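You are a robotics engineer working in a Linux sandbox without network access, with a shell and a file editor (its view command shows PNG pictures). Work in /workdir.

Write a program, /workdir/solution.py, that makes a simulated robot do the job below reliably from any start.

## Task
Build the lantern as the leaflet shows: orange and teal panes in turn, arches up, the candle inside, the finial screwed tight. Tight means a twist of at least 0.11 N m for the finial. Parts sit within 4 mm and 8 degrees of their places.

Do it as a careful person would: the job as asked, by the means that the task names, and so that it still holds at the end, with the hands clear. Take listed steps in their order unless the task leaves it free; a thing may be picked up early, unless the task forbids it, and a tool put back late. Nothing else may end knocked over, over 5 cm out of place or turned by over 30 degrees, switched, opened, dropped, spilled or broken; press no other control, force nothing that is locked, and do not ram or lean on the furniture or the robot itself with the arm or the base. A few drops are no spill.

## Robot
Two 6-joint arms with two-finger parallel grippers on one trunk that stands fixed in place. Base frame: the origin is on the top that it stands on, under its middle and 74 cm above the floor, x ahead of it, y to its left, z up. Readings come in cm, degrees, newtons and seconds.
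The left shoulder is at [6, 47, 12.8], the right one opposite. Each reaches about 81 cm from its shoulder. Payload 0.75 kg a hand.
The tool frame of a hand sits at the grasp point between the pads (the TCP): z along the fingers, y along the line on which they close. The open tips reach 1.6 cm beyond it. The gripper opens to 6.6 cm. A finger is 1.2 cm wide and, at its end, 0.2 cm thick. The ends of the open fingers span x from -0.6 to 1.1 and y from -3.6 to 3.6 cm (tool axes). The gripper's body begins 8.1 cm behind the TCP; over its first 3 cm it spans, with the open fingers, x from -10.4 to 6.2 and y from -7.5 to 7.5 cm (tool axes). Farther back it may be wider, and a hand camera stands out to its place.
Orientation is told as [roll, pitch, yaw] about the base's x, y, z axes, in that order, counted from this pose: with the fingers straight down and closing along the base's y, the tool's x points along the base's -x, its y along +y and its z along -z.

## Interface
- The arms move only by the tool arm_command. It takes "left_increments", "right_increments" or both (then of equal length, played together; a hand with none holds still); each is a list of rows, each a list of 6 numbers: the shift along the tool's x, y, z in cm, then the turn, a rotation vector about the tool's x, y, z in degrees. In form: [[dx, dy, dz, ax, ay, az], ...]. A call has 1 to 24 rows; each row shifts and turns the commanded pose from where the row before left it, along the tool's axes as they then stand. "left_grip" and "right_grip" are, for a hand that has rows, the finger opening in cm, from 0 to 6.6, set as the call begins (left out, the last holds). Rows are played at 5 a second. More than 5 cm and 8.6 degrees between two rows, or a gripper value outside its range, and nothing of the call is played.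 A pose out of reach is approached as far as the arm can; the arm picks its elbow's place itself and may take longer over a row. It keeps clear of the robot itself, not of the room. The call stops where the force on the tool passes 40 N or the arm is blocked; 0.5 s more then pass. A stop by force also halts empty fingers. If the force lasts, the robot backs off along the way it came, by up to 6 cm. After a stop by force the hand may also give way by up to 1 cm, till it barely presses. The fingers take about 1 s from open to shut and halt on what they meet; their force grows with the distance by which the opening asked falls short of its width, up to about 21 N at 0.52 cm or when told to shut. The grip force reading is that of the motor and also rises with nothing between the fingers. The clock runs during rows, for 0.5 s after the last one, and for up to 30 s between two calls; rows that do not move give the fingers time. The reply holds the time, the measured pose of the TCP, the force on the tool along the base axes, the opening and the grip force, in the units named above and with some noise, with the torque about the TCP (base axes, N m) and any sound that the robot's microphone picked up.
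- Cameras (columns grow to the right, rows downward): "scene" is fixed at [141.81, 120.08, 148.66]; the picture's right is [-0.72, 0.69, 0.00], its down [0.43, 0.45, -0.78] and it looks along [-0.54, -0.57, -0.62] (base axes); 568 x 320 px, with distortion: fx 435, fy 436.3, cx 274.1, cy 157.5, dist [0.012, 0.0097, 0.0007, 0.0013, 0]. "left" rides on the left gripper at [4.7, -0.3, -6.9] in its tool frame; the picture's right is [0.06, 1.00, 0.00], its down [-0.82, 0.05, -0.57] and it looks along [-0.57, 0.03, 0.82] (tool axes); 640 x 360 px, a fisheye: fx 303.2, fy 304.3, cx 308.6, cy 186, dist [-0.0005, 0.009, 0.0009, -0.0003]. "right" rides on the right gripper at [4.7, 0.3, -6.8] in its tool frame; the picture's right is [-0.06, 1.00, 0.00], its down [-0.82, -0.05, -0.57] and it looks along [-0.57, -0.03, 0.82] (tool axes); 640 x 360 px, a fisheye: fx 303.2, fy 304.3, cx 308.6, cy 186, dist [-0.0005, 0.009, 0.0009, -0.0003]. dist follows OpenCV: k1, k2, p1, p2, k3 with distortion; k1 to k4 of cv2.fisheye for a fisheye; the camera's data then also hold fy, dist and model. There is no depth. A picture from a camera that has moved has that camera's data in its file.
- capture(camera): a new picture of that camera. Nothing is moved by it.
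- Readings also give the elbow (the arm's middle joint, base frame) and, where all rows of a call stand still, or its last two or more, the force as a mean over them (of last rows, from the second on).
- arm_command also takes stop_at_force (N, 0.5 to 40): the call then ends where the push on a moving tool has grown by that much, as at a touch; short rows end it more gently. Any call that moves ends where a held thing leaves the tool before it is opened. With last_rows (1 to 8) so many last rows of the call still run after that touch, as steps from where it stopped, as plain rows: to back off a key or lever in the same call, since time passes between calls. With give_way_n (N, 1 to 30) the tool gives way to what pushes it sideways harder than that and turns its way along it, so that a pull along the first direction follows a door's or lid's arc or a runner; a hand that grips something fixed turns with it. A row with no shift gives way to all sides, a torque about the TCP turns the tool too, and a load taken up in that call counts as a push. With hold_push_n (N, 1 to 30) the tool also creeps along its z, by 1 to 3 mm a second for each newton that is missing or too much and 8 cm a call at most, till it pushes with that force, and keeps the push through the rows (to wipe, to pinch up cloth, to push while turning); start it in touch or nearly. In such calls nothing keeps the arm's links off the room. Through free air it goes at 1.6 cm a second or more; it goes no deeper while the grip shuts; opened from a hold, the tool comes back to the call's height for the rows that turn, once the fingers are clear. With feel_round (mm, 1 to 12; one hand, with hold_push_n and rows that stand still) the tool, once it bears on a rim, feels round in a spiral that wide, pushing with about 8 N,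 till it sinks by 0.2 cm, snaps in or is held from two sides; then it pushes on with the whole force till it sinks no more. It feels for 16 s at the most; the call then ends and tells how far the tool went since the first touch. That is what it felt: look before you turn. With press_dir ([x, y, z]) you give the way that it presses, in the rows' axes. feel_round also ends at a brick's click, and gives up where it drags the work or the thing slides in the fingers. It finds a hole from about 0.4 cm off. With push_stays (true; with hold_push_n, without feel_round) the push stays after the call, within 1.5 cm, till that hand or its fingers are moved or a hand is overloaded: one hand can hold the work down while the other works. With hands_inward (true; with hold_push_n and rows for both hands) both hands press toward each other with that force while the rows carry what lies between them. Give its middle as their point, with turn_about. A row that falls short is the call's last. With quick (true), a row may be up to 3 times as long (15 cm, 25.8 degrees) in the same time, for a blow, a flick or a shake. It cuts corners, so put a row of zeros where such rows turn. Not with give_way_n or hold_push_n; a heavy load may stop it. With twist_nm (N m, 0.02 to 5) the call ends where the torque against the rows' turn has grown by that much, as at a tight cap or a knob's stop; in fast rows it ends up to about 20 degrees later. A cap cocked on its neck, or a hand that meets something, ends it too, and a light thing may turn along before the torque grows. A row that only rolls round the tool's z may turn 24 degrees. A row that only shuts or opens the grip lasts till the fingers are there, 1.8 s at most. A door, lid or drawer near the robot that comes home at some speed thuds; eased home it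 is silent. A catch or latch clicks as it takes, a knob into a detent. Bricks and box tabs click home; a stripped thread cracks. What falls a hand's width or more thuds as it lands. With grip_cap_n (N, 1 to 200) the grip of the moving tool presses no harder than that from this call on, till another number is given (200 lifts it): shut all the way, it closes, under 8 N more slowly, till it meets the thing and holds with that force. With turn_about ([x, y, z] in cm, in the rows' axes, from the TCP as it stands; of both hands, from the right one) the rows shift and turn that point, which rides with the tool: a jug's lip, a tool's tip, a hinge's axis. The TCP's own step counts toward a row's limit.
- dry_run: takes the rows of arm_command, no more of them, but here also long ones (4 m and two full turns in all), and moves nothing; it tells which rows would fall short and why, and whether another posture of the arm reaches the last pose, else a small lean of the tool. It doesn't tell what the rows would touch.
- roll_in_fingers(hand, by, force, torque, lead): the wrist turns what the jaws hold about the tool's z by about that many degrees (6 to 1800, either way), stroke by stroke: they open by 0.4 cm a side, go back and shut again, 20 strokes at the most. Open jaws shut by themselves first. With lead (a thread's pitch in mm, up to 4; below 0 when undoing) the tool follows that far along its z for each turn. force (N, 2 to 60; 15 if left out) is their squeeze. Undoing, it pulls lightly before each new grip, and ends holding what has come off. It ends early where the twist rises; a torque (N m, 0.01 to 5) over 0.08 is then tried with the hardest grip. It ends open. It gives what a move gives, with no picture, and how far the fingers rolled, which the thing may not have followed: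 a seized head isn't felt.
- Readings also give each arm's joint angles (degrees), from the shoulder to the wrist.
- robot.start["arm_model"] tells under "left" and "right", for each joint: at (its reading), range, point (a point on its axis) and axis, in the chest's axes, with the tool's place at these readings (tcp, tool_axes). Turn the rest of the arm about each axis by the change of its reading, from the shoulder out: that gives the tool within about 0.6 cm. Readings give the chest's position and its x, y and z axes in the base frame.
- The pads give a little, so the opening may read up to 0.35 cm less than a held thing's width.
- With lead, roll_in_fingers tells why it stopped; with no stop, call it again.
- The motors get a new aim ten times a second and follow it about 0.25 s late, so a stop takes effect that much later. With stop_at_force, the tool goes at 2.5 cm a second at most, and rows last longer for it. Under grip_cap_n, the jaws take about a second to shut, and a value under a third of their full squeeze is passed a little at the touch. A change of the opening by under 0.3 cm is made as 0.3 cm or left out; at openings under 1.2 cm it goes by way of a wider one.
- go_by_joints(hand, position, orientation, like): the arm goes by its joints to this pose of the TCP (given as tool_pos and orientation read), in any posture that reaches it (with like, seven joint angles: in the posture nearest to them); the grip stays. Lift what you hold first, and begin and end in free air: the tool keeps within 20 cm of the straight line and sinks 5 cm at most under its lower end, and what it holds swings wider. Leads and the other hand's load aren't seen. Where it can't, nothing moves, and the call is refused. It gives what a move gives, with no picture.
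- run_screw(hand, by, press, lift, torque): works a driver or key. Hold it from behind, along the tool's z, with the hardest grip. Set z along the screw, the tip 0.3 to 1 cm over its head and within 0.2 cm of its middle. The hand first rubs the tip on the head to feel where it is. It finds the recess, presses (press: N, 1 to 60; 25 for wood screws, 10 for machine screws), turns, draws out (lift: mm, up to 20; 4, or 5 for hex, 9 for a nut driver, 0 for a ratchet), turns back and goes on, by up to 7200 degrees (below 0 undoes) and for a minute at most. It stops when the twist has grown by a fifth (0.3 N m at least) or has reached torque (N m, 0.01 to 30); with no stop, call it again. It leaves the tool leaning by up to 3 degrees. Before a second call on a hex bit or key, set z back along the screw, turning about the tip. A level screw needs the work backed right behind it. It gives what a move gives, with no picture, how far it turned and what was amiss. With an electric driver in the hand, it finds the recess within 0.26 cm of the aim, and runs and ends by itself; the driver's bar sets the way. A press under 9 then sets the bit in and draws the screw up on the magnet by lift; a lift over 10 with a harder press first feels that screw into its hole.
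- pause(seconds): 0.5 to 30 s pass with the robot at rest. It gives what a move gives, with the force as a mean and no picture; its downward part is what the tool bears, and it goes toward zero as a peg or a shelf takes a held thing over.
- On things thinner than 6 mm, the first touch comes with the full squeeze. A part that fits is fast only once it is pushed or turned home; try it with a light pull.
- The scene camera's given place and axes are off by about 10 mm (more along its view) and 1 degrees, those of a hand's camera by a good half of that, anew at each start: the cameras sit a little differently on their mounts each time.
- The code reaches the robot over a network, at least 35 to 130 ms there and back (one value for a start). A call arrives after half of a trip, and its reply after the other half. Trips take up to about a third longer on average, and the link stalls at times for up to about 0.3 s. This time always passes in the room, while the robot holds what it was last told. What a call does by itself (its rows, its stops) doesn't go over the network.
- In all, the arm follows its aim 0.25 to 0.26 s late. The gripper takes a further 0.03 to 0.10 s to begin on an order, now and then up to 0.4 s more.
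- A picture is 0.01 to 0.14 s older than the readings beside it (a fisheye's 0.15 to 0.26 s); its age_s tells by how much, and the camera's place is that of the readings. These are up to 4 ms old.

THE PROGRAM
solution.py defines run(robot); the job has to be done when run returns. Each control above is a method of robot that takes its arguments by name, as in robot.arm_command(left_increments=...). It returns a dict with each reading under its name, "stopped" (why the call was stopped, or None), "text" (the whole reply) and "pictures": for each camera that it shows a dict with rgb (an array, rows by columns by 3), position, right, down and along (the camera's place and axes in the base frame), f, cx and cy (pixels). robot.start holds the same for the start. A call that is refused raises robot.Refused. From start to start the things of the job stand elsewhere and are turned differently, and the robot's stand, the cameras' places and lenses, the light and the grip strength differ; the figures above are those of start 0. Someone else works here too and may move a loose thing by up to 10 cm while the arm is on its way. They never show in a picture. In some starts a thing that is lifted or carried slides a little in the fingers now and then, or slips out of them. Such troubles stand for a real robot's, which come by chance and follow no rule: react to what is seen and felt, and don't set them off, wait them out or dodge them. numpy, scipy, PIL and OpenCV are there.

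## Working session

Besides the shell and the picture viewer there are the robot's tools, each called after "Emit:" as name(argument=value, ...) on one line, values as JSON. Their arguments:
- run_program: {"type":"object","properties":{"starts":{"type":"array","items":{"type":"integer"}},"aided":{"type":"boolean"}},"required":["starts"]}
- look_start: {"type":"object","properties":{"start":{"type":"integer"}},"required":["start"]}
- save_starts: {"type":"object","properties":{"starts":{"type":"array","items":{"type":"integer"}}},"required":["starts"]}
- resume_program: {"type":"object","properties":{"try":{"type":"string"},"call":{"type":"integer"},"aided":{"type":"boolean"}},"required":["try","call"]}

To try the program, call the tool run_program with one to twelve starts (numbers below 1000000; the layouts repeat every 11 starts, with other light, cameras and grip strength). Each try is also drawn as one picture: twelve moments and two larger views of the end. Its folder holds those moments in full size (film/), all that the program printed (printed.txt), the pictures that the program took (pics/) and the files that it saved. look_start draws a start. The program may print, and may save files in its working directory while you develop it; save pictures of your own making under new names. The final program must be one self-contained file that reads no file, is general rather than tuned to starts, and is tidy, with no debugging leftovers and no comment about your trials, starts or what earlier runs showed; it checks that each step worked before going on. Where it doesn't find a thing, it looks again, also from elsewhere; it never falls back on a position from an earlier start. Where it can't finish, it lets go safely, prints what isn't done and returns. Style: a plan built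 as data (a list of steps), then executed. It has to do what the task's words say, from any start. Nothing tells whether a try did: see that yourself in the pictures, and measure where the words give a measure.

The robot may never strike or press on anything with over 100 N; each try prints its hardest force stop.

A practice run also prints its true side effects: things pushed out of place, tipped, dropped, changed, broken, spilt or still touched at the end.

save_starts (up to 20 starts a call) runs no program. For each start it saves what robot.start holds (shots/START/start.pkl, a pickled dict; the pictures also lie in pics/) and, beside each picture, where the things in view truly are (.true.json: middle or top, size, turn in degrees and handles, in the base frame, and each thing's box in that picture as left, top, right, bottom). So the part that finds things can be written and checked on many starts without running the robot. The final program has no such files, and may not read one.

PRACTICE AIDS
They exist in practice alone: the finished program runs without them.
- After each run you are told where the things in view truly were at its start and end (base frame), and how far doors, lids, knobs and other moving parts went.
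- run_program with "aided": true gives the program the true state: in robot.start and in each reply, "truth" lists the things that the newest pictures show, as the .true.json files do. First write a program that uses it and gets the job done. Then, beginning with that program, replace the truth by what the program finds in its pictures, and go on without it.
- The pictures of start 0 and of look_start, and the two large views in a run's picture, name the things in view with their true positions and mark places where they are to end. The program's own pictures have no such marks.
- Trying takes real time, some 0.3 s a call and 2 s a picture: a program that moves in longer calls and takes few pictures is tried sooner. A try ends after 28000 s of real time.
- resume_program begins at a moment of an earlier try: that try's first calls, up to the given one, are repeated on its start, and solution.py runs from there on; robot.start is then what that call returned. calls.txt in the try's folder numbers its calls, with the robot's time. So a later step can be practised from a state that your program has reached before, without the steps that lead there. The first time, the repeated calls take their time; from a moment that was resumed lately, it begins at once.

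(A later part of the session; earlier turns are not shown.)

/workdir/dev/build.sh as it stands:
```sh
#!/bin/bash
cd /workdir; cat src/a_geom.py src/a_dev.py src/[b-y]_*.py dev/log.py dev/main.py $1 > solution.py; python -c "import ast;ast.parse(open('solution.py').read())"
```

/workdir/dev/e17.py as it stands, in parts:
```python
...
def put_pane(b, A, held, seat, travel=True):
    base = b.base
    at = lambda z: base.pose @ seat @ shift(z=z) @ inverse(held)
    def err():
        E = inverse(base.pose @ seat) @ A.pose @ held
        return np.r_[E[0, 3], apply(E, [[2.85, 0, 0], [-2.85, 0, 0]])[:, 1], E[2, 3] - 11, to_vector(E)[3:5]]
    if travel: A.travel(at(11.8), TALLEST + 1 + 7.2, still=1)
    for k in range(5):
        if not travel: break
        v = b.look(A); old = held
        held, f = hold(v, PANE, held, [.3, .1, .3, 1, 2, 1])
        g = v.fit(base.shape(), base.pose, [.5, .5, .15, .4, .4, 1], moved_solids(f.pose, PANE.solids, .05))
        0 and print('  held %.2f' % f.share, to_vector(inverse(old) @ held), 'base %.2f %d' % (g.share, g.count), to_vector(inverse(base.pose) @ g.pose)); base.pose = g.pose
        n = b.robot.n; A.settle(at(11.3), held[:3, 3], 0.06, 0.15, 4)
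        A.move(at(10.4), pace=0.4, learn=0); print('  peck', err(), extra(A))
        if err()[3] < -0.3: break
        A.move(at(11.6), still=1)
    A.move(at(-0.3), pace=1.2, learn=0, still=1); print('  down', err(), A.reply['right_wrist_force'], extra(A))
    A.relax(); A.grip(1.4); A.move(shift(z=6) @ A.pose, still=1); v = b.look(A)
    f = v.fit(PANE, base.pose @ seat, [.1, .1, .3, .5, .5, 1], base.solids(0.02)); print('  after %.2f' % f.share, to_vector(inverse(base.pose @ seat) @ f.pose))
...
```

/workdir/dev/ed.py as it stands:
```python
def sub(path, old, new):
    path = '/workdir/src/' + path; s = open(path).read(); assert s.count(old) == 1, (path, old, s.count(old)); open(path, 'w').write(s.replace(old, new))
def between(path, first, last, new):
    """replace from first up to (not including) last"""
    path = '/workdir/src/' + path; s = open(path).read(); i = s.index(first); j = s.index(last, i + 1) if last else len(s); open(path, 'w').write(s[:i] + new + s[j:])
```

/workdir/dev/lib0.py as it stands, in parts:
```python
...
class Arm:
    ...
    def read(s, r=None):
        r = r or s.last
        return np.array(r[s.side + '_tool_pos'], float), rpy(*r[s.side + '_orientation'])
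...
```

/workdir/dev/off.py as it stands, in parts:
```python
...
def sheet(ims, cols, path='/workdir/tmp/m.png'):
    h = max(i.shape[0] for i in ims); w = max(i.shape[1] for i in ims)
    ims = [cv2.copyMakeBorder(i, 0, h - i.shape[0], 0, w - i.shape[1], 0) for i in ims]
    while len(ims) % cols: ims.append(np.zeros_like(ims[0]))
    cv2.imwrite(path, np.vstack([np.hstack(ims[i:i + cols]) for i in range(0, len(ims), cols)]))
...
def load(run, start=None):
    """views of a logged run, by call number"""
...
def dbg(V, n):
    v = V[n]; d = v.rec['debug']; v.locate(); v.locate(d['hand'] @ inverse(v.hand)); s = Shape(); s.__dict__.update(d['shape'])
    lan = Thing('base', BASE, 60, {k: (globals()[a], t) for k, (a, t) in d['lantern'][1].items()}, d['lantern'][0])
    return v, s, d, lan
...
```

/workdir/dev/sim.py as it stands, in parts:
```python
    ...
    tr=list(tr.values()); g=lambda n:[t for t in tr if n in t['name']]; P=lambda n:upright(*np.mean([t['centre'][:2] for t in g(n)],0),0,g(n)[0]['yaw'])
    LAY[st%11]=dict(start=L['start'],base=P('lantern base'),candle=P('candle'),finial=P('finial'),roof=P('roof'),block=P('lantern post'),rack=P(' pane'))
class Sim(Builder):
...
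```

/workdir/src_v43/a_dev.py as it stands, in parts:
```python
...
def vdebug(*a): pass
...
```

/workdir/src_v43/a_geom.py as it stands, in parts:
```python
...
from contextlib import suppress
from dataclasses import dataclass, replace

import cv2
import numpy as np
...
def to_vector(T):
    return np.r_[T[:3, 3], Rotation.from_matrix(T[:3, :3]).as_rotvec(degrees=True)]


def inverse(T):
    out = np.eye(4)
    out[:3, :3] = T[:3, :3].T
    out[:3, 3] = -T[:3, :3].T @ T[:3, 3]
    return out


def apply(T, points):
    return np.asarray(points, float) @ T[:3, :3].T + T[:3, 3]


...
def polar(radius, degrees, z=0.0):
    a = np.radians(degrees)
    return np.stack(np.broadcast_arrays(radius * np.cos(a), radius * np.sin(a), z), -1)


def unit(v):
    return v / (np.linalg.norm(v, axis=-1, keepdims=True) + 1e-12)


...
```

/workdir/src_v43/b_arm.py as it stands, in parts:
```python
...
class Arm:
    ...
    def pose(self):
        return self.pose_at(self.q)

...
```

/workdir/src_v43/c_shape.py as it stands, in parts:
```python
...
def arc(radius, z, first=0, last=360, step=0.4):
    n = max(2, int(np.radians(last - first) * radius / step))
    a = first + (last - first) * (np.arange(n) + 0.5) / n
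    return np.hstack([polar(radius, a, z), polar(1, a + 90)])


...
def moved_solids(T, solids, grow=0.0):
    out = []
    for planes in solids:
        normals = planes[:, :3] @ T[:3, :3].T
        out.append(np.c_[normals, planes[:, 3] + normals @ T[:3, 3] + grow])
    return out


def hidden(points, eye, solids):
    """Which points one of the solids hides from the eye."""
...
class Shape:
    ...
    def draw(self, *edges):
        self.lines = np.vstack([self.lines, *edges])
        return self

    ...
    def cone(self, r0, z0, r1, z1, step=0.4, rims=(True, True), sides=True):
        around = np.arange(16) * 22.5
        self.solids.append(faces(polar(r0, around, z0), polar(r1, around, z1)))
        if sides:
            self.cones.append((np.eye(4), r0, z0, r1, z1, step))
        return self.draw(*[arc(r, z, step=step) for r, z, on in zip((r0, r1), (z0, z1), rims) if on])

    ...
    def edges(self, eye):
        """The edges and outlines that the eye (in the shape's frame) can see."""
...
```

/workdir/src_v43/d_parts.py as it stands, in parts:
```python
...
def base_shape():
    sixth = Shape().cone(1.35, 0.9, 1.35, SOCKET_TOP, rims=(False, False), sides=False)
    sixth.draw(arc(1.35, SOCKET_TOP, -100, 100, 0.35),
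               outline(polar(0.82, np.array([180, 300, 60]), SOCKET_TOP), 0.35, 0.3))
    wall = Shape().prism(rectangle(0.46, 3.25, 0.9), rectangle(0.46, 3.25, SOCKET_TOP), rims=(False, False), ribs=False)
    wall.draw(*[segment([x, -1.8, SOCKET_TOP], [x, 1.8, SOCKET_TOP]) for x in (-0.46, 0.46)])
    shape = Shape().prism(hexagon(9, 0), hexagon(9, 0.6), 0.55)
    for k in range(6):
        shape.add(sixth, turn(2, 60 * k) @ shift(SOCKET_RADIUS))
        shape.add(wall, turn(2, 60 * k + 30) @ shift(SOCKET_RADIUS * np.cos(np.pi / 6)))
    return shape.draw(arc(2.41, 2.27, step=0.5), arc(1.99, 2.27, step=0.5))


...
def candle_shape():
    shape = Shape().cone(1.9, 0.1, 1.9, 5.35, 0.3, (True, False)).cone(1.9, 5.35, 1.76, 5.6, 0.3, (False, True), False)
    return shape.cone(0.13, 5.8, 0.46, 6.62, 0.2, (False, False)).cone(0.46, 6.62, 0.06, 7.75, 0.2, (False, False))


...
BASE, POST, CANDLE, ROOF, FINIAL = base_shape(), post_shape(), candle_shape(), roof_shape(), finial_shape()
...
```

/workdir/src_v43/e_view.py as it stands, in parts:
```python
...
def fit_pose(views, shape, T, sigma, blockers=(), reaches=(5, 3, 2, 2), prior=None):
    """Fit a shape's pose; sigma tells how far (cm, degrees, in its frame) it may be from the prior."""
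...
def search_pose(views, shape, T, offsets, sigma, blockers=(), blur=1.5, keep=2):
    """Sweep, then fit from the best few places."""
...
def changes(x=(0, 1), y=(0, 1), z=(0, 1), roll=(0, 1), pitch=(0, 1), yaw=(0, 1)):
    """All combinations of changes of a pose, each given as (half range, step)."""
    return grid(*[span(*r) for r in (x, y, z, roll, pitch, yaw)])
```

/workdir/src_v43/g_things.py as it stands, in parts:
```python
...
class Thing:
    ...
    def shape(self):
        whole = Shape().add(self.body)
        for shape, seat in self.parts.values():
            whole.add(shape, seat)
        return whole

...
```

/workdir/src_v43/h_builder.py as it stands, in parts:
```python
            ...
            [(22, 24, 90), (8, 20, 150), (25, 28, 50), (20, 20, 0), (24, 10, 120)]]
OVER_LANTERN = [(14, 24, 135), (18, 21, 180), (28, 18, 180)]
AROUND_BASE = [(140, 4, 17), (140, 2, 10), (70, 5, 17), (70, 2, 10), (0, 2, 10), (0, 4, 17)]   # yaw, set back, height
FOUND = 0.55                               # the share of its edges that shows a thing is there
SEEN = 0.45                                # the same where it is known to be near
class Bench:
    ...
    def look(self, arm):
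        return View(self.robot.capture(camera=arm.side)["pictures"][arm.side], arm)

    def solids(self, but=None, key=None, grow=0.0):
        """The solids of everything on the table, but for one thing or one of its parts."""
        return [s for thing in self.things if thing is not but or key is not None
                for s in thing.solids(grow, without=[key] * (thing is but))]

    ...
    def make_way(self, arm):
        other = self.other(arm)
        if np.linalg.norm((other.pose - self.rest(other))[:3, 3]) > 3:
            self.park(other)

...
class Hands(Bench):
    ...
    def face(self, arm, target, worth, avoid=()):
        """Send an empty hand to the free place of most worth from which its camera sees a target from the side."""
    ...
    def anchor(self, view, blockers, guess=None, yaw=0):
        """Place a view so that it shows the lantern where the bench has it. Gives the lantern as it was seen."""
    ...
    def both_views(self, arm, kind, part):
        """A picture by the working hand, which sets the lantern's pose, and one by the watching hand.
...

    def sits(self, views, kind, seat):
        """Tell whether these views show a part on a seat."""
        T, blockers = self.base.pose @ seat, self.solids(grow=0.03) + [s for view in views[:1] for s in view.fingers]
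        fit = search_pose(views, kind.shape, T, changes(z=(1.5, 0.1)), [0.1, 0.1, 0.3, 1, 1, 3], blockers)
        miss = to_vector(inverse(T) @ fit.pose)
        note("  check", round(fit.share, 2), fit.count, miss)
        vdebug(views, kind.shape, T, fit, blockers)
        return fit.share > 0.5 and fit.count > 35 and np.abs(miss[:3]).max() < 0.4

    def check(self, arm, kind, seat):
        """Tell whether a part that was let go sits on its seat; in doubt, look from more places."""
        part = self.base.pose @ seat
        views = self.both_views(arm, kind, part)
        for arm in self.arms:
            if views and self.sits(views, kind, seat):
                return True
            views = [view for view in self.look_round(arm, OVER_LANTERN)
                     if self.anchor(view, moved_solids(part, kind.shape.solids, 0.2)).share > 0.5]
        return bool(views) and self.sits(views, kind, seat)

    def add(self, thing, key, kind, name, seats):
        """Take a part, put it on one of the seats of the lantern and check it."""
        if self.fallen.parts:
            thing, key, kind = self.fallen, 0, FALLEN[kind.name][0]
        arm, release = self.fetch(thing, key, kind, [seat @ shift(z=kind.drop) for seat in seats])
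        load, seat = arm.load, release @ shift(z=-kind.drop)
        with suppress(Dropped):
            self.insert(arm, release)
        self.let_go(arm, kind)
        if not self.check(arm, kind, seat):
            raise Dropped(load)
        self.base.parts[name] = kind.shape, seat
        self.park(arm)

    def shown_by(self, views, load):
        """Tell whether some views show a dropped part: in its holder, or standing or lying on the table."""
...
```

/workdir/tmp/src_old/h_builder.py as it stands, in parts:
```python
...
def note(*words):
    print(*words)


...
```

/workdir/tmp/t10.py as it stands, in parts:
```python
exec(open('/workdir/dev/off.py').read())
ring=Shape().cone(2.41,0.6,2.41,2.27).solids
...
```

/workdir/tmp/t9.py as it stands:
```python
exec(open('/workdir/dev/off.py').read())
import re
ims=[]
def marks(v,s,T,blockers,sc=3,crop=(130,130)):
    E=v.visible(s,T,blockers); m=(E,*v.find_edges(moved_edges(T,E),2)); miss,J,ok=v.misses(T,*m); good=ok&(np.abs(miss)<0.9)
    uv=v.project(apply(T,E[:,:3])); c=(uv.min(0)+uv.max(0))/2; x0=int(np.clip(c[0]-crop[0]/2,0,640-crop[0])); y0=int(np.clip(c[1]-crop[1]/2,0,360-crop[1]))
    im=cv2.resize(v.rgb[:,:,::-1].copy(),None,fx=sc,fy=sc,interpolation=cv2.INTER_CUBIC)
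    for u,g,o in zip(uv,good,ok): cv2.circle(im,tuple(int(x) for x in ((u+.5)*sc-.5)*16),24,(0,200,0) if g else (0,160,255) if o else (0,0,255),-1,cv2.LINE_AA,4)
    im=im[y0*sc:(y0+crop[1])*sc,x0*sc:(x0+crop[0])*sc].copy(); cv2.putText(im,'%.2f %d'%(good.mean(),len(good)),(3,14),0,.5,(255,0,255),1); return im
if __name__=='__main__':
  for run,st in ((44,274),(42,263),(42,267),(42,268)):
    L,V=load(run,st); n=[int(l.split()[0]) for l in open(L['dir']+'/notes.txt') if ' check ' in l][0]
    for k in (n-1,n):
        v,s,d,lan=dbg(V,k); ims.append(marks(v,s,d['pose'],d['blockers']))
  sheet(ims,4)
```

```bash
cd /workdir && cat > tmp/p.py <<'E'
exec(open('/workdir/dev/ed.py').read())
sub('d_parts.py', "cone(1.9, 0.1, 1.9, 5.35, 0.3, (True, False)).cone(1.9, 5.35, 1.76, 5.6, 0.3, (False, True), False)",
    "cone(1.9, 0.1, 1.9, 5.3, 0.3, (True, False)).cone(1.9, 5.3, 1.87, 5.48, 0.3, (False, True), False)")
sub('d_parts.py', "    return shape.draw(arc(2.41, 2.27, step=0.5), arc(1.99, 2.27, step=0.5))",
    "    return shape.cone(2.41, 0.6, 2.41, 2.27, 0.5, (False, True), False).draw(arc(1.99, 2.27, step=0.5))")
between('h_builder.py', "    def sits(self", "    def add(self", '''    def sits(self, views, kind, seat):
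        """Tell whether these views show a part on a seat."""
        T, blockers = self.base.pose @ seat, self.solids(grow=0.03) + views[0].fingers
        fit = search_pose(views, kind.shape, T, changes(z=(1.5, 0.1)), [0.1, 0.1, 0.3, 1, 1, 3], blockers)
        miss = to_vector(inverse(T) @ fit.pose)
        note("  check", round(fit.share, 2), fit.count, miss)
        vdebug(views, kind.shape, T, fit, blockers)
        return fit.share > 0.5 and fit.count > 35 and np.abs(miss[:3]).max() < 0.4

    def side_view(self, arm, shape, T, bearing):
        """A picture from about that bearing which shows much of a shape at the pose T, and the lantern."""
        target = (apply(T, shape.lines[:, :3].mean(0)) + apply(self.base.pose, [0, 0, 8])) / 2
        wanted, blockers = polar(0.94, -bearing * arm.sign, 0.34), self.solids()

        def worth(eye):
            shown = ~hidden(apply(T, shape.edges(apply(inverse(T), eye))[:, :3]), eye, blockers)
            return shown.sum() * (2 - np.linalg.norm(unit(eye - target) - wanted)) ** 2

        self.make_way(arm)
        self.face(arm, target, worth, moved_solids(T, shape.solids))
        return self.look(arm)

    def check(self, arm, kind, seat):
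        """Tell whether a part that was let go sits on its seat; in doubt, look from more places."""
        part = self.base.pose @ seat
        views = self.both_views(arm, kind, part)
        if views and self.sits(views, kind, seat):
            return True
        for bearing, arm in product((40, 110), self.arms):
            view = self.side_view(arm, kind.shape, part, bearing)
            if self.anchor(view, moved_solids(part, kind.shape.solids, 0.2)).share > SEEN and self.sits([view], kind, seat):
                return True
        return False

''')
sub('a_geom.py', "from dataclasses import dataclass, replace\n", "from dataclasses import dataclass, replace\nfrom itertools import product\n")
sub('h_builder.py', "OVER_LANTERN = [(14, 24, 135), (18, 21, 180), (28, 18, 180)]\n", "")
E
python tmp/p.py; grep -h ' check ' runs/0{39,41,42}*/notes.txt | awk '{gsub(/[][]/," "); if ($3<0.6 || $7>0.3 || $7<-0.3) print}'; ls runs/043_start271/pics/*.png | sed 's/.*\///;s/_left.png/L/;s/_right.png/R/' | tr '\n' ' ' | cut -c1-1700
```

```text
119  check 0.71 228  -0.04  0.07  0.33  0.53  0.06  0.27 
147  check 0.6 188   0.11  0.08  0.45 -0.1  -0.45  0.56 
102  check 0.55 108   0.05  0.05 -0.15 -0.19 -0.08  0.   
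166  check 0.79 185  -0.07  0.02  0.47 -0.46  0.65 -1.08 
121  check 0.55 185  -0.12  0.03  0.28  0.41  0.28  0.83 
590  check 0.58 304   0.02  0.02 -0.19 -0.17 -0.03 -0.01 
176  check 0.78 248   0.02  0.04  0.44 -0.02  0.1   1.05 
183  check 0.85 34   0.13  0.01  0.62 -0.12  0.94  0.74 
99  check 0.59 119  -0.06 -0.01 -0.03 -0.14 -0.45  0.   
133  check 0.68 224  -0.01  0.06  0.53 -0.    0.25 -0.12 
140  check 0.72 163   0.04 -0.06  0.32  0.05  0.43  1.21 
000L 000R 000_scene.png 005L 007L 010L 012L 014L 017L 019L 022L 024L 027L 029L 033R 036R 038R 041R 043R 046R 048R 051R 053R 056R 058R 062L 065L 067L 070L 072L 074L 077L 082R 084R 094R 101R 116R 117L 119R 120L 124R 125L 127R 128L 132R 133L 142R 152R 153L 155R 156L 164R 165L 167R 168L 172R 173L 180R 189R 190L 192R 193L 199R 200L 202R 203L 207R 208L 214R 224R 225L 227R 228L 235R 236L 238R 239L 243R 244L 251R 260R 261L 263R 264L 271R 272L 275R 276L 280R 281L 287R 294R 295L 298R 299L 302R 303L 305R 306L 310R 311L 317R 326R 327L 329R 330L 334R 335L 337R 338L 342R 343L 349L 357L 358R 363L 364R 373L 374R 384L 385R 391L 392R 398L 399R 406L 407R 415L 416R 438L 448L 449R 454L 455R 460L 461R 465L 466R 472L 481L 482R 488L 489R 495L 496R 500L 501R 508L 517L 518R 525L 526R 531L 532R 536L 537R 543L 551L 552R 561L 562R 569L 570R 575L 576R 580L 581R 587L 596L 597R 606L 607R 612L 613R 620L 621R 628L 629R 634L 635R 640L 641R 645L 646R 651L 661L 662R 669L 670R 676L 677R 681L 682R 690L 693L 700L 701R 708L 709R 711L 712R 716L 717R 723R 734R 735L 743R 744L 858R 859L 865L 869R 873L 889L 893R 
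```

```bash
cd /workdir && grep -l '^133  check 0.68' runs/04*/notes.txt; grep -l '^176  check 0.78' runs/0{39,41}*/notes.txt; cat > tmp/t11.py <<'E'
exec(open('/workdir/tmp/t9.py').read().split("if __name__")[0])
for pat,n in (('042',133),('0[34][19]',176),('039',147)):
    f=[f for f in glob.glob('/workdir/runs/%s*/notes.txt'%pat) if any(l.startswith('%d  check'%n) and abs(float(l.replace('[',' ').split()[6]))>.4 for l in open(f))][0]
    run,st=int(f.split('/')[3][:3]),int(f.split('start')[1].split('/')[0]); L,V=load(run,st)
    for k in (n-1,n):
        v,s,d,lan=dbg(V,k); ims.append(marks(v,s,d['pose'],d['blockers'],2,(200,200)))
    print(run,st,d['pose'][:3,3].round(2),[(t['centre'],t['tilt']) for t in V[n].rec['truth'] if 'lantern post' in t['name'] and np.hypot(*(np.array(t['centre'][:2])-d['pose'][:2,3]))<2])
    print(''.join(l for l in open(f) if n-9<=int(re.match(r'\d*',l).group() or 0)<=n))
sheet(ims,4)
E
python tmp/t11.py
```

```text
runs/042_start264/notes.txt
runs/041_start262/notes.txt
42 264 [16.59  6.87  1.38] [([16.1, 7.1, 7.3], 0)]
124  sight base 0.82 155 [-0.02 -0.02 -0.03 -0.04  0.01 -0.04]
125  anchor 0.68 289 [-0.33 -0.16  0.35 -0.2  -0.03 -0.08]
125  held 0.7 176 [ 0.    0.    0.01  0.06 -0.11  0.12] near 0.70
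125  left [ 0.09  0.07  1.24 -0.09 -0.09  0.05]
126  sink 0.0 [ 0.08  0.02  0.2  -0.16 -0.2   0.15] 
127  sight base 0.84 162 [ 0.03 -0.02  0.05  0.04  0.02  0.02]
128  anchor 0.65 273 [-0.36 -0.14  0.32 -0.24 -0.15 -0.04]
128  held 0.76 182 [ 0.01 -0.01  0.01 -0.19 -0.26 -0.2 ] near 0.76
128  left [ 0.02  0.05  0.15 -0.25  0.14 -0.07]
132  sight base 0.79 284 [ 0.    0.01 -0.07 -0.04  0.3   0.02]
133  anchor 0.69 292 [-0.39 -0.17  0.39 -0.28 -0.26 -0.39]
133  check 0.68 224 [-0.01  0.06  0.53 -0.    0.25 -0.12]

41 262 [14.89  6.76  1.23] [([14.8, 6.6, 7.3], 0)]
167  sight base 0.89 210 [-0.   -0.01  0.    0.08 -0.03  0.07]
168  anchor 0.76 68 [-1.4  -0.56  0.16  0.1   0.18  0.3 ]
168  held 0.76 166 [ 0.02 -0.   -0.02  0.01  0.27 -0.04] near 0.76
168  left [ 0.02  0.04  1.12  0.19 -0.15 -0.16]
169  sink 0.0 [-0.01  0.01  0.04 -0.09 -0.02  0.  ] 
170  sight base 0.86 198 [ 0.01  0.04 -0.03  0.09 -0.01  0.03]
171  anchor 0.6 53 [-1.39 -0.61  0.23  0.07  0.14  0.16]
171  held 0.78 167 [-0.02  0.    0.04  0.12  0.29  0.12] near 0.78
171  left [ 0.02  0.04  0.1  -0.   -0.23  0.1 ]
175  sight base 0.86 329 [-0.01  0.01  0.07 -0.02  0.13 -0.06]
176  anchor 0.6 55 [-1.41 -0.64  0.17 -0.01  0.05  0.09]
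176  check 0.78 248 [ 0.02  0.04  0.44 -0.02  0.1   1.05]

39 241 [21.    6.79  1.26] [([22.1, 6.5, 7.3], 0)]
138  anchor 0.8 243 [-0.16 -0.68  0.04 -0.04  0.   -1.03]
138  held 0.78 183 [ 0.05  0.   -0.06 -0.04 -0.8   0.27] near 0.74
138  left [ 0.08  0.19  0.65  0.2  -0.49  0.56]
139  sink 0.0 [-0.    0.16  0.29  0.2  -0.34  0.33] 
140  sink 0.0 [ 0.14  0.2  -0.    0.29 -0.57  0.11] 
141  sight base 0.88 159 [-0.04 -0.05  0.01 -0.07  0.13  0.08]
142  anchor 0.77 234 [-0.23 -0.79 -0.07 -0.19 -0.19 -1.23]
142  held 0.66 157 [ 0.1  -0.01 -0.08  0.31  1.23  0.65] near 0.62
142  left [ 0.09  0.14 -0.08 -0.38  0.43  0.67]
146  sight base 0.92 130 [ 0.03 -0.04 -0.02 -0.33 -0.45 -0.28]
147  anchor 0.79 236 [-0.24 -0.73 -0.03  0.04  0.14 -0.6 ]
147  check 0.6 188 [ 0.11  0.08  0.45 -0.1  -0.45  0.56]
```

View /workdir/tmp/m.png

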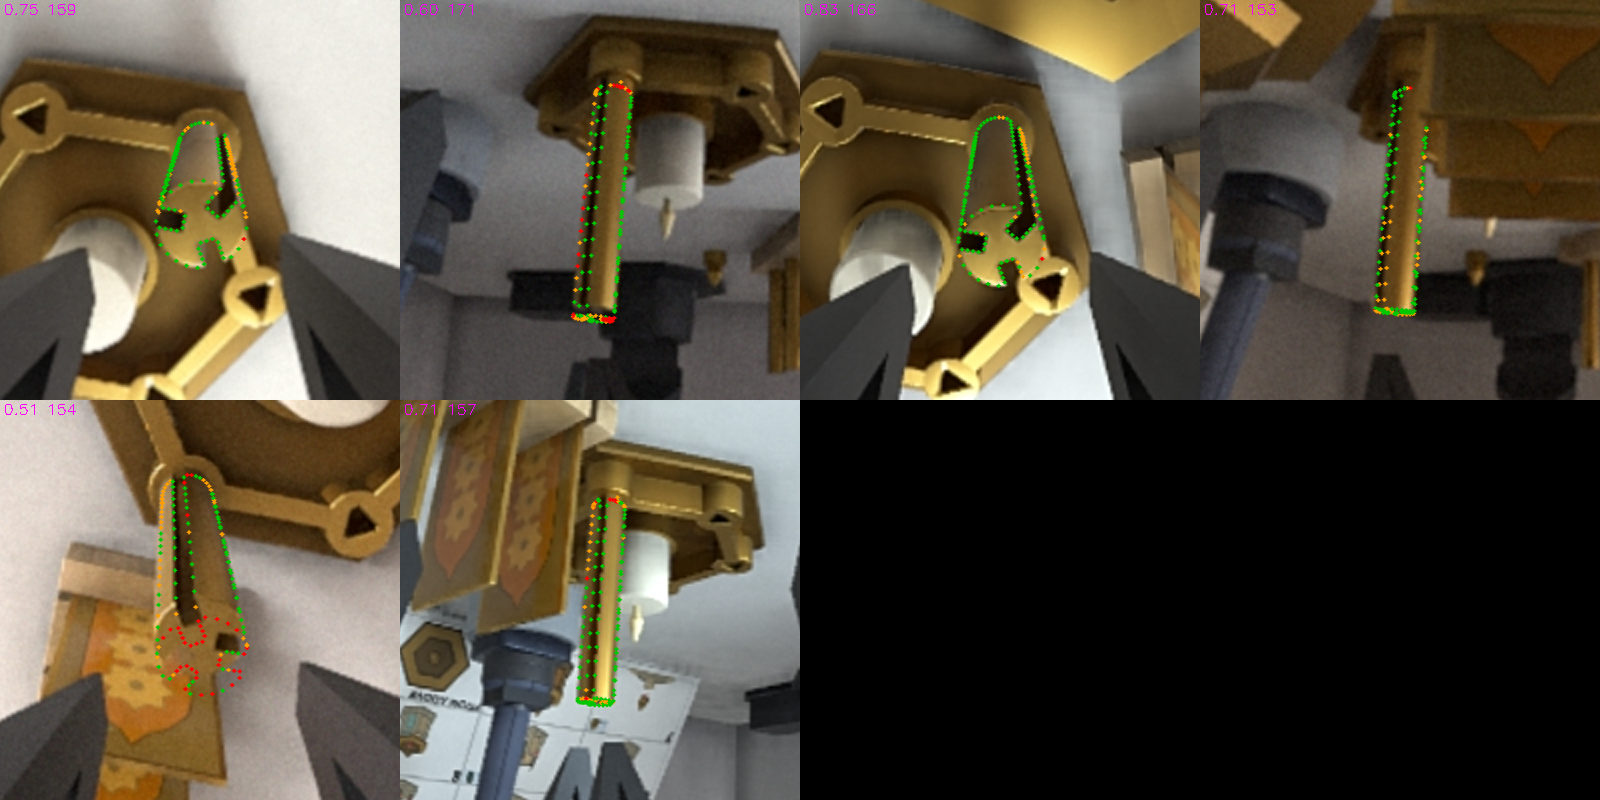

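```bash
cd /workdir && cat > tmp/t12.py <<'E'
exec(open('/workdir/dev/off.py').read())
L,V=load(42,264)
v,s,d,lan=dbg(V,133); seat=inverse(lan.pose)@d['T']
print([ {k:t[k] for k in t if k not in ('box',)} for t in V[133].rec['truth'] if 'lantern post' in t['name'] and abs(t['centre'][1]-7)<1])
for n in [n for n in V.ns if 124<=n<=200 and 'debug' in V.recs[n]]:
    v,s,d,lan=dbg(V,n); b=fit_pose([v],BASE,lan.pose,[1,1,.5,.7,.7,2],[x.astype(float) for x in d['blockers'][-8:]]*0+lan.solids(0.1,body=False))
    T=b.pose@seat; f=search_pose([v],POST,T,changes(z=(1,.1)),[.1,.1,.5,1,1,3],moved_solids(b.pose,BASE.solids))
    print(n,v.arm.side,'base %.2f'%b.share,to_vector(inverse(lan.pose)@b.pose).round(2),'post %.2f %d'%(f.share,f.count),to_vector(inverse(T)@f.pose).round(2),v.eye.round())
E
python tmp/t12.py | cut -c1-230 | head -22
```

```text
[{'name': 'lantern post', 'centre': [16.1, 7.1, 7.3], 'size': [1.8, 1.8, 12.7], 'yaw': 105.0, 'tilt': 0, 'foot_top_z': [0.9, 13.6]}]
124 right base 0.73 [-0.    0.   -0.01  0.08  0.    0.  ] post 0.84 121 [ 0.04  0.05  1.26 -0.23  0.21 -0.1 ] [14.  9. 20.]
125 left base 0.68 [ 0.01 -0.01  0.01 -0.08 -0.06  0.3 ] post 0.58 102 [ 0.06 -0.03  1.08 -0.6   0.3   0.88] [25. 31. 18.]
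127 right base 0.76 [ 0.    0.   -0.   -0.01 -0.03  0.01] post 0.84 120 [ 0.01  0.05  0.16 -0.21  0.18 -0.19] [14.  9. 19.]
128 left base 0.64 [ 0.   -0.    0.01 -0.02 -0.13  0.28] post 0.65 110 [-0.02 -0.05  0.   -0.83  0.15  2.7 ] [25. 31. 18.]
132 right base 0.83 [ 0.01 -0.   -0.    0.05 -0.11  0.04] post 0.78 127 [-0.05  0.05  0.23  0.27  0.18 -0.72] [14.  9. 25.]
133 left base 0.64 [ 0.03 -0.    0.01 -0.   -0.16  0.25] post 0.77 131 [ 0.07 -0.03  0.09 -0.1   0.17  1.58] [25. 32. 18.]
136 left base 0.77 [-0.   -0.   -0.02  0.02  0.18  0.04] post 0.71 17 [ 0.01 -0.05  0.18  0.04  0.09 -0.67] [16. 25. 36.]
138 left base 0.81 [-0.07 -0.09 -0.17  0.06  0.72 -0.32] post 0.68 104 [ 0.01  0.   -0.01 -0.81  0.52  2.84] [20. 21. 36.]
140 left base 0.71 [ 0.01  0.02  0.04  0.19  0.14 -0.07] post 0.76 117 [ 0.    0.06  0.11 -0.22  0.33  0.41] [30. 18. 35.]
156 right base 0.88 [-0.    0.   -0.02  0.27  0.4  -0.03] post 0.87 128 [-0.01  0.   -0.01 -0.55  0.16  0.06] [22.  1. 23.]
157 left base 0.87 [ 0.03  0.09  0.05  0.33 -0.15  0.2 ] post 0.72 121 [ 0.06  0.07  0.11  0.07  0.56 -1.69] [ 3. 21. 16.]
159 right base 0.84 [-0.   -0.   -0.01  0.1   0.38 -0.07] post 0.92 101 [ 0.01  0.01 -0.06 -0.55  0.14  0.77] [22.  1. 22.]
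160 left base 0.90 [ 0.01  0.    0.    0.06 -0.11  0.16] post 0.75 126 [ 0.04  0.03  0.1   0.18 -0.02 -1.44] [ 3. 21. 16.]
164 right base 0.79 [ 0.    0.   -0.02  0.06  0.48  0.02] post 0.90 76 [ 0.02  0.02 -0.08 -0.63  0.13  0.24] [22.  0. 20.]
165 left base 0.88 [ 0.01 -0.05 -0.02 -0.18 -0.11  0.21] post 0.80 135 [ 0.07  0.04  0.1   0.19  0.24 -0.3 ] [ 4. 20. 16.]
167 right base 0.86 [ 0.    0.   -0.02  0.05  0.44  0.03] post 0.93 63 [ 0.03  0.03  0.15 -0.58  0.11  0.15] [22.  0. 19.]
168 left base 0.84 [ 0.   -0.04 -0.02 -0.11 -0.02  0.13] post 0.68 112 [ 0.06  0.05  0.05  0.36 -0.25 -1.23] [ 3. 20. 16.]
172 right base 0.80 [-0.   -0.03  0.04  0.23  0.44 -0.04] post 0.84 115 [ 0.    0.   -0.09 -0.7   0.26  0.08] [22.  0. 24.]
173 left base 0.86 [ 0.02  0.02  0.02  0.11 -0.12  0.09] post 0.76 127 [ 0.08  0.08  0.05  0.15  0.39 -1.34] [ 3. 21. 16.]
186 right base 0.67 [ 0.    0.   -0.02 -0.05  0.07  0.14] post 0.65 30 [ 0.03  0.   -0.01  0.17 -0.12  0.09] [ 8.  2. 24.]
187 left base 0.77 [ 0.02  0.04  0.03 -0.01 -0.12  0.27] post 0.69 117 [ 0.03 -0.    0.09 -0.26  0.31 -0.6 ] [-5. 22. 18.]
```

```bash
cd /workdir && ls && ls src dev && wc -l src/*
```

```text
dev
pics
runs
shots
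solution.py
src
src_v34
src_v36
src_v39
src_v41
src_v43
start0
tmp
dev:
build.sh
e1.py
e10.py
e11.py
e12.py
e13.py
e14.py
e15.py
e16.py
e17.py
e18.py
e19.py
e2.py
e20.py
e21.py
e22.py
e3.py
e4.py
e5.py
e6.py
e7.py
e8.py
e9.py
ed.py
final.py
fitbase.py
fitfinger.py
inject.py
kin_test.py
lib0.py
log.py
main.py
mont.py
moved.py
off.py
plot.py
sfit.py
sim.py
simr.py
slides.py
stats.py
sums.py
t_find.py
t_tint.py
vis0.py

src:
_head.txt
a_dev.py
a_geom.py
b_arm.py
c_shape.py
d_parts.py
e_view.py
f_calib.py
g_things.py
g_tz_find.py
h_builder.py
i_steps.py
    5 src/_head.txt
    6 src/a_dev.py
  106 src/a_geom.py
  258 src/b_arm.py
  120 src/c_shape.py
   76 src/d_parts.py
  154 src/e_view.py
   59 src/f_calib.py
  103 src/g_things.py
  120 src/g_tz_find.py
  539 src/h_builder.py
  297 src/i_steps.py
 1843 total
```

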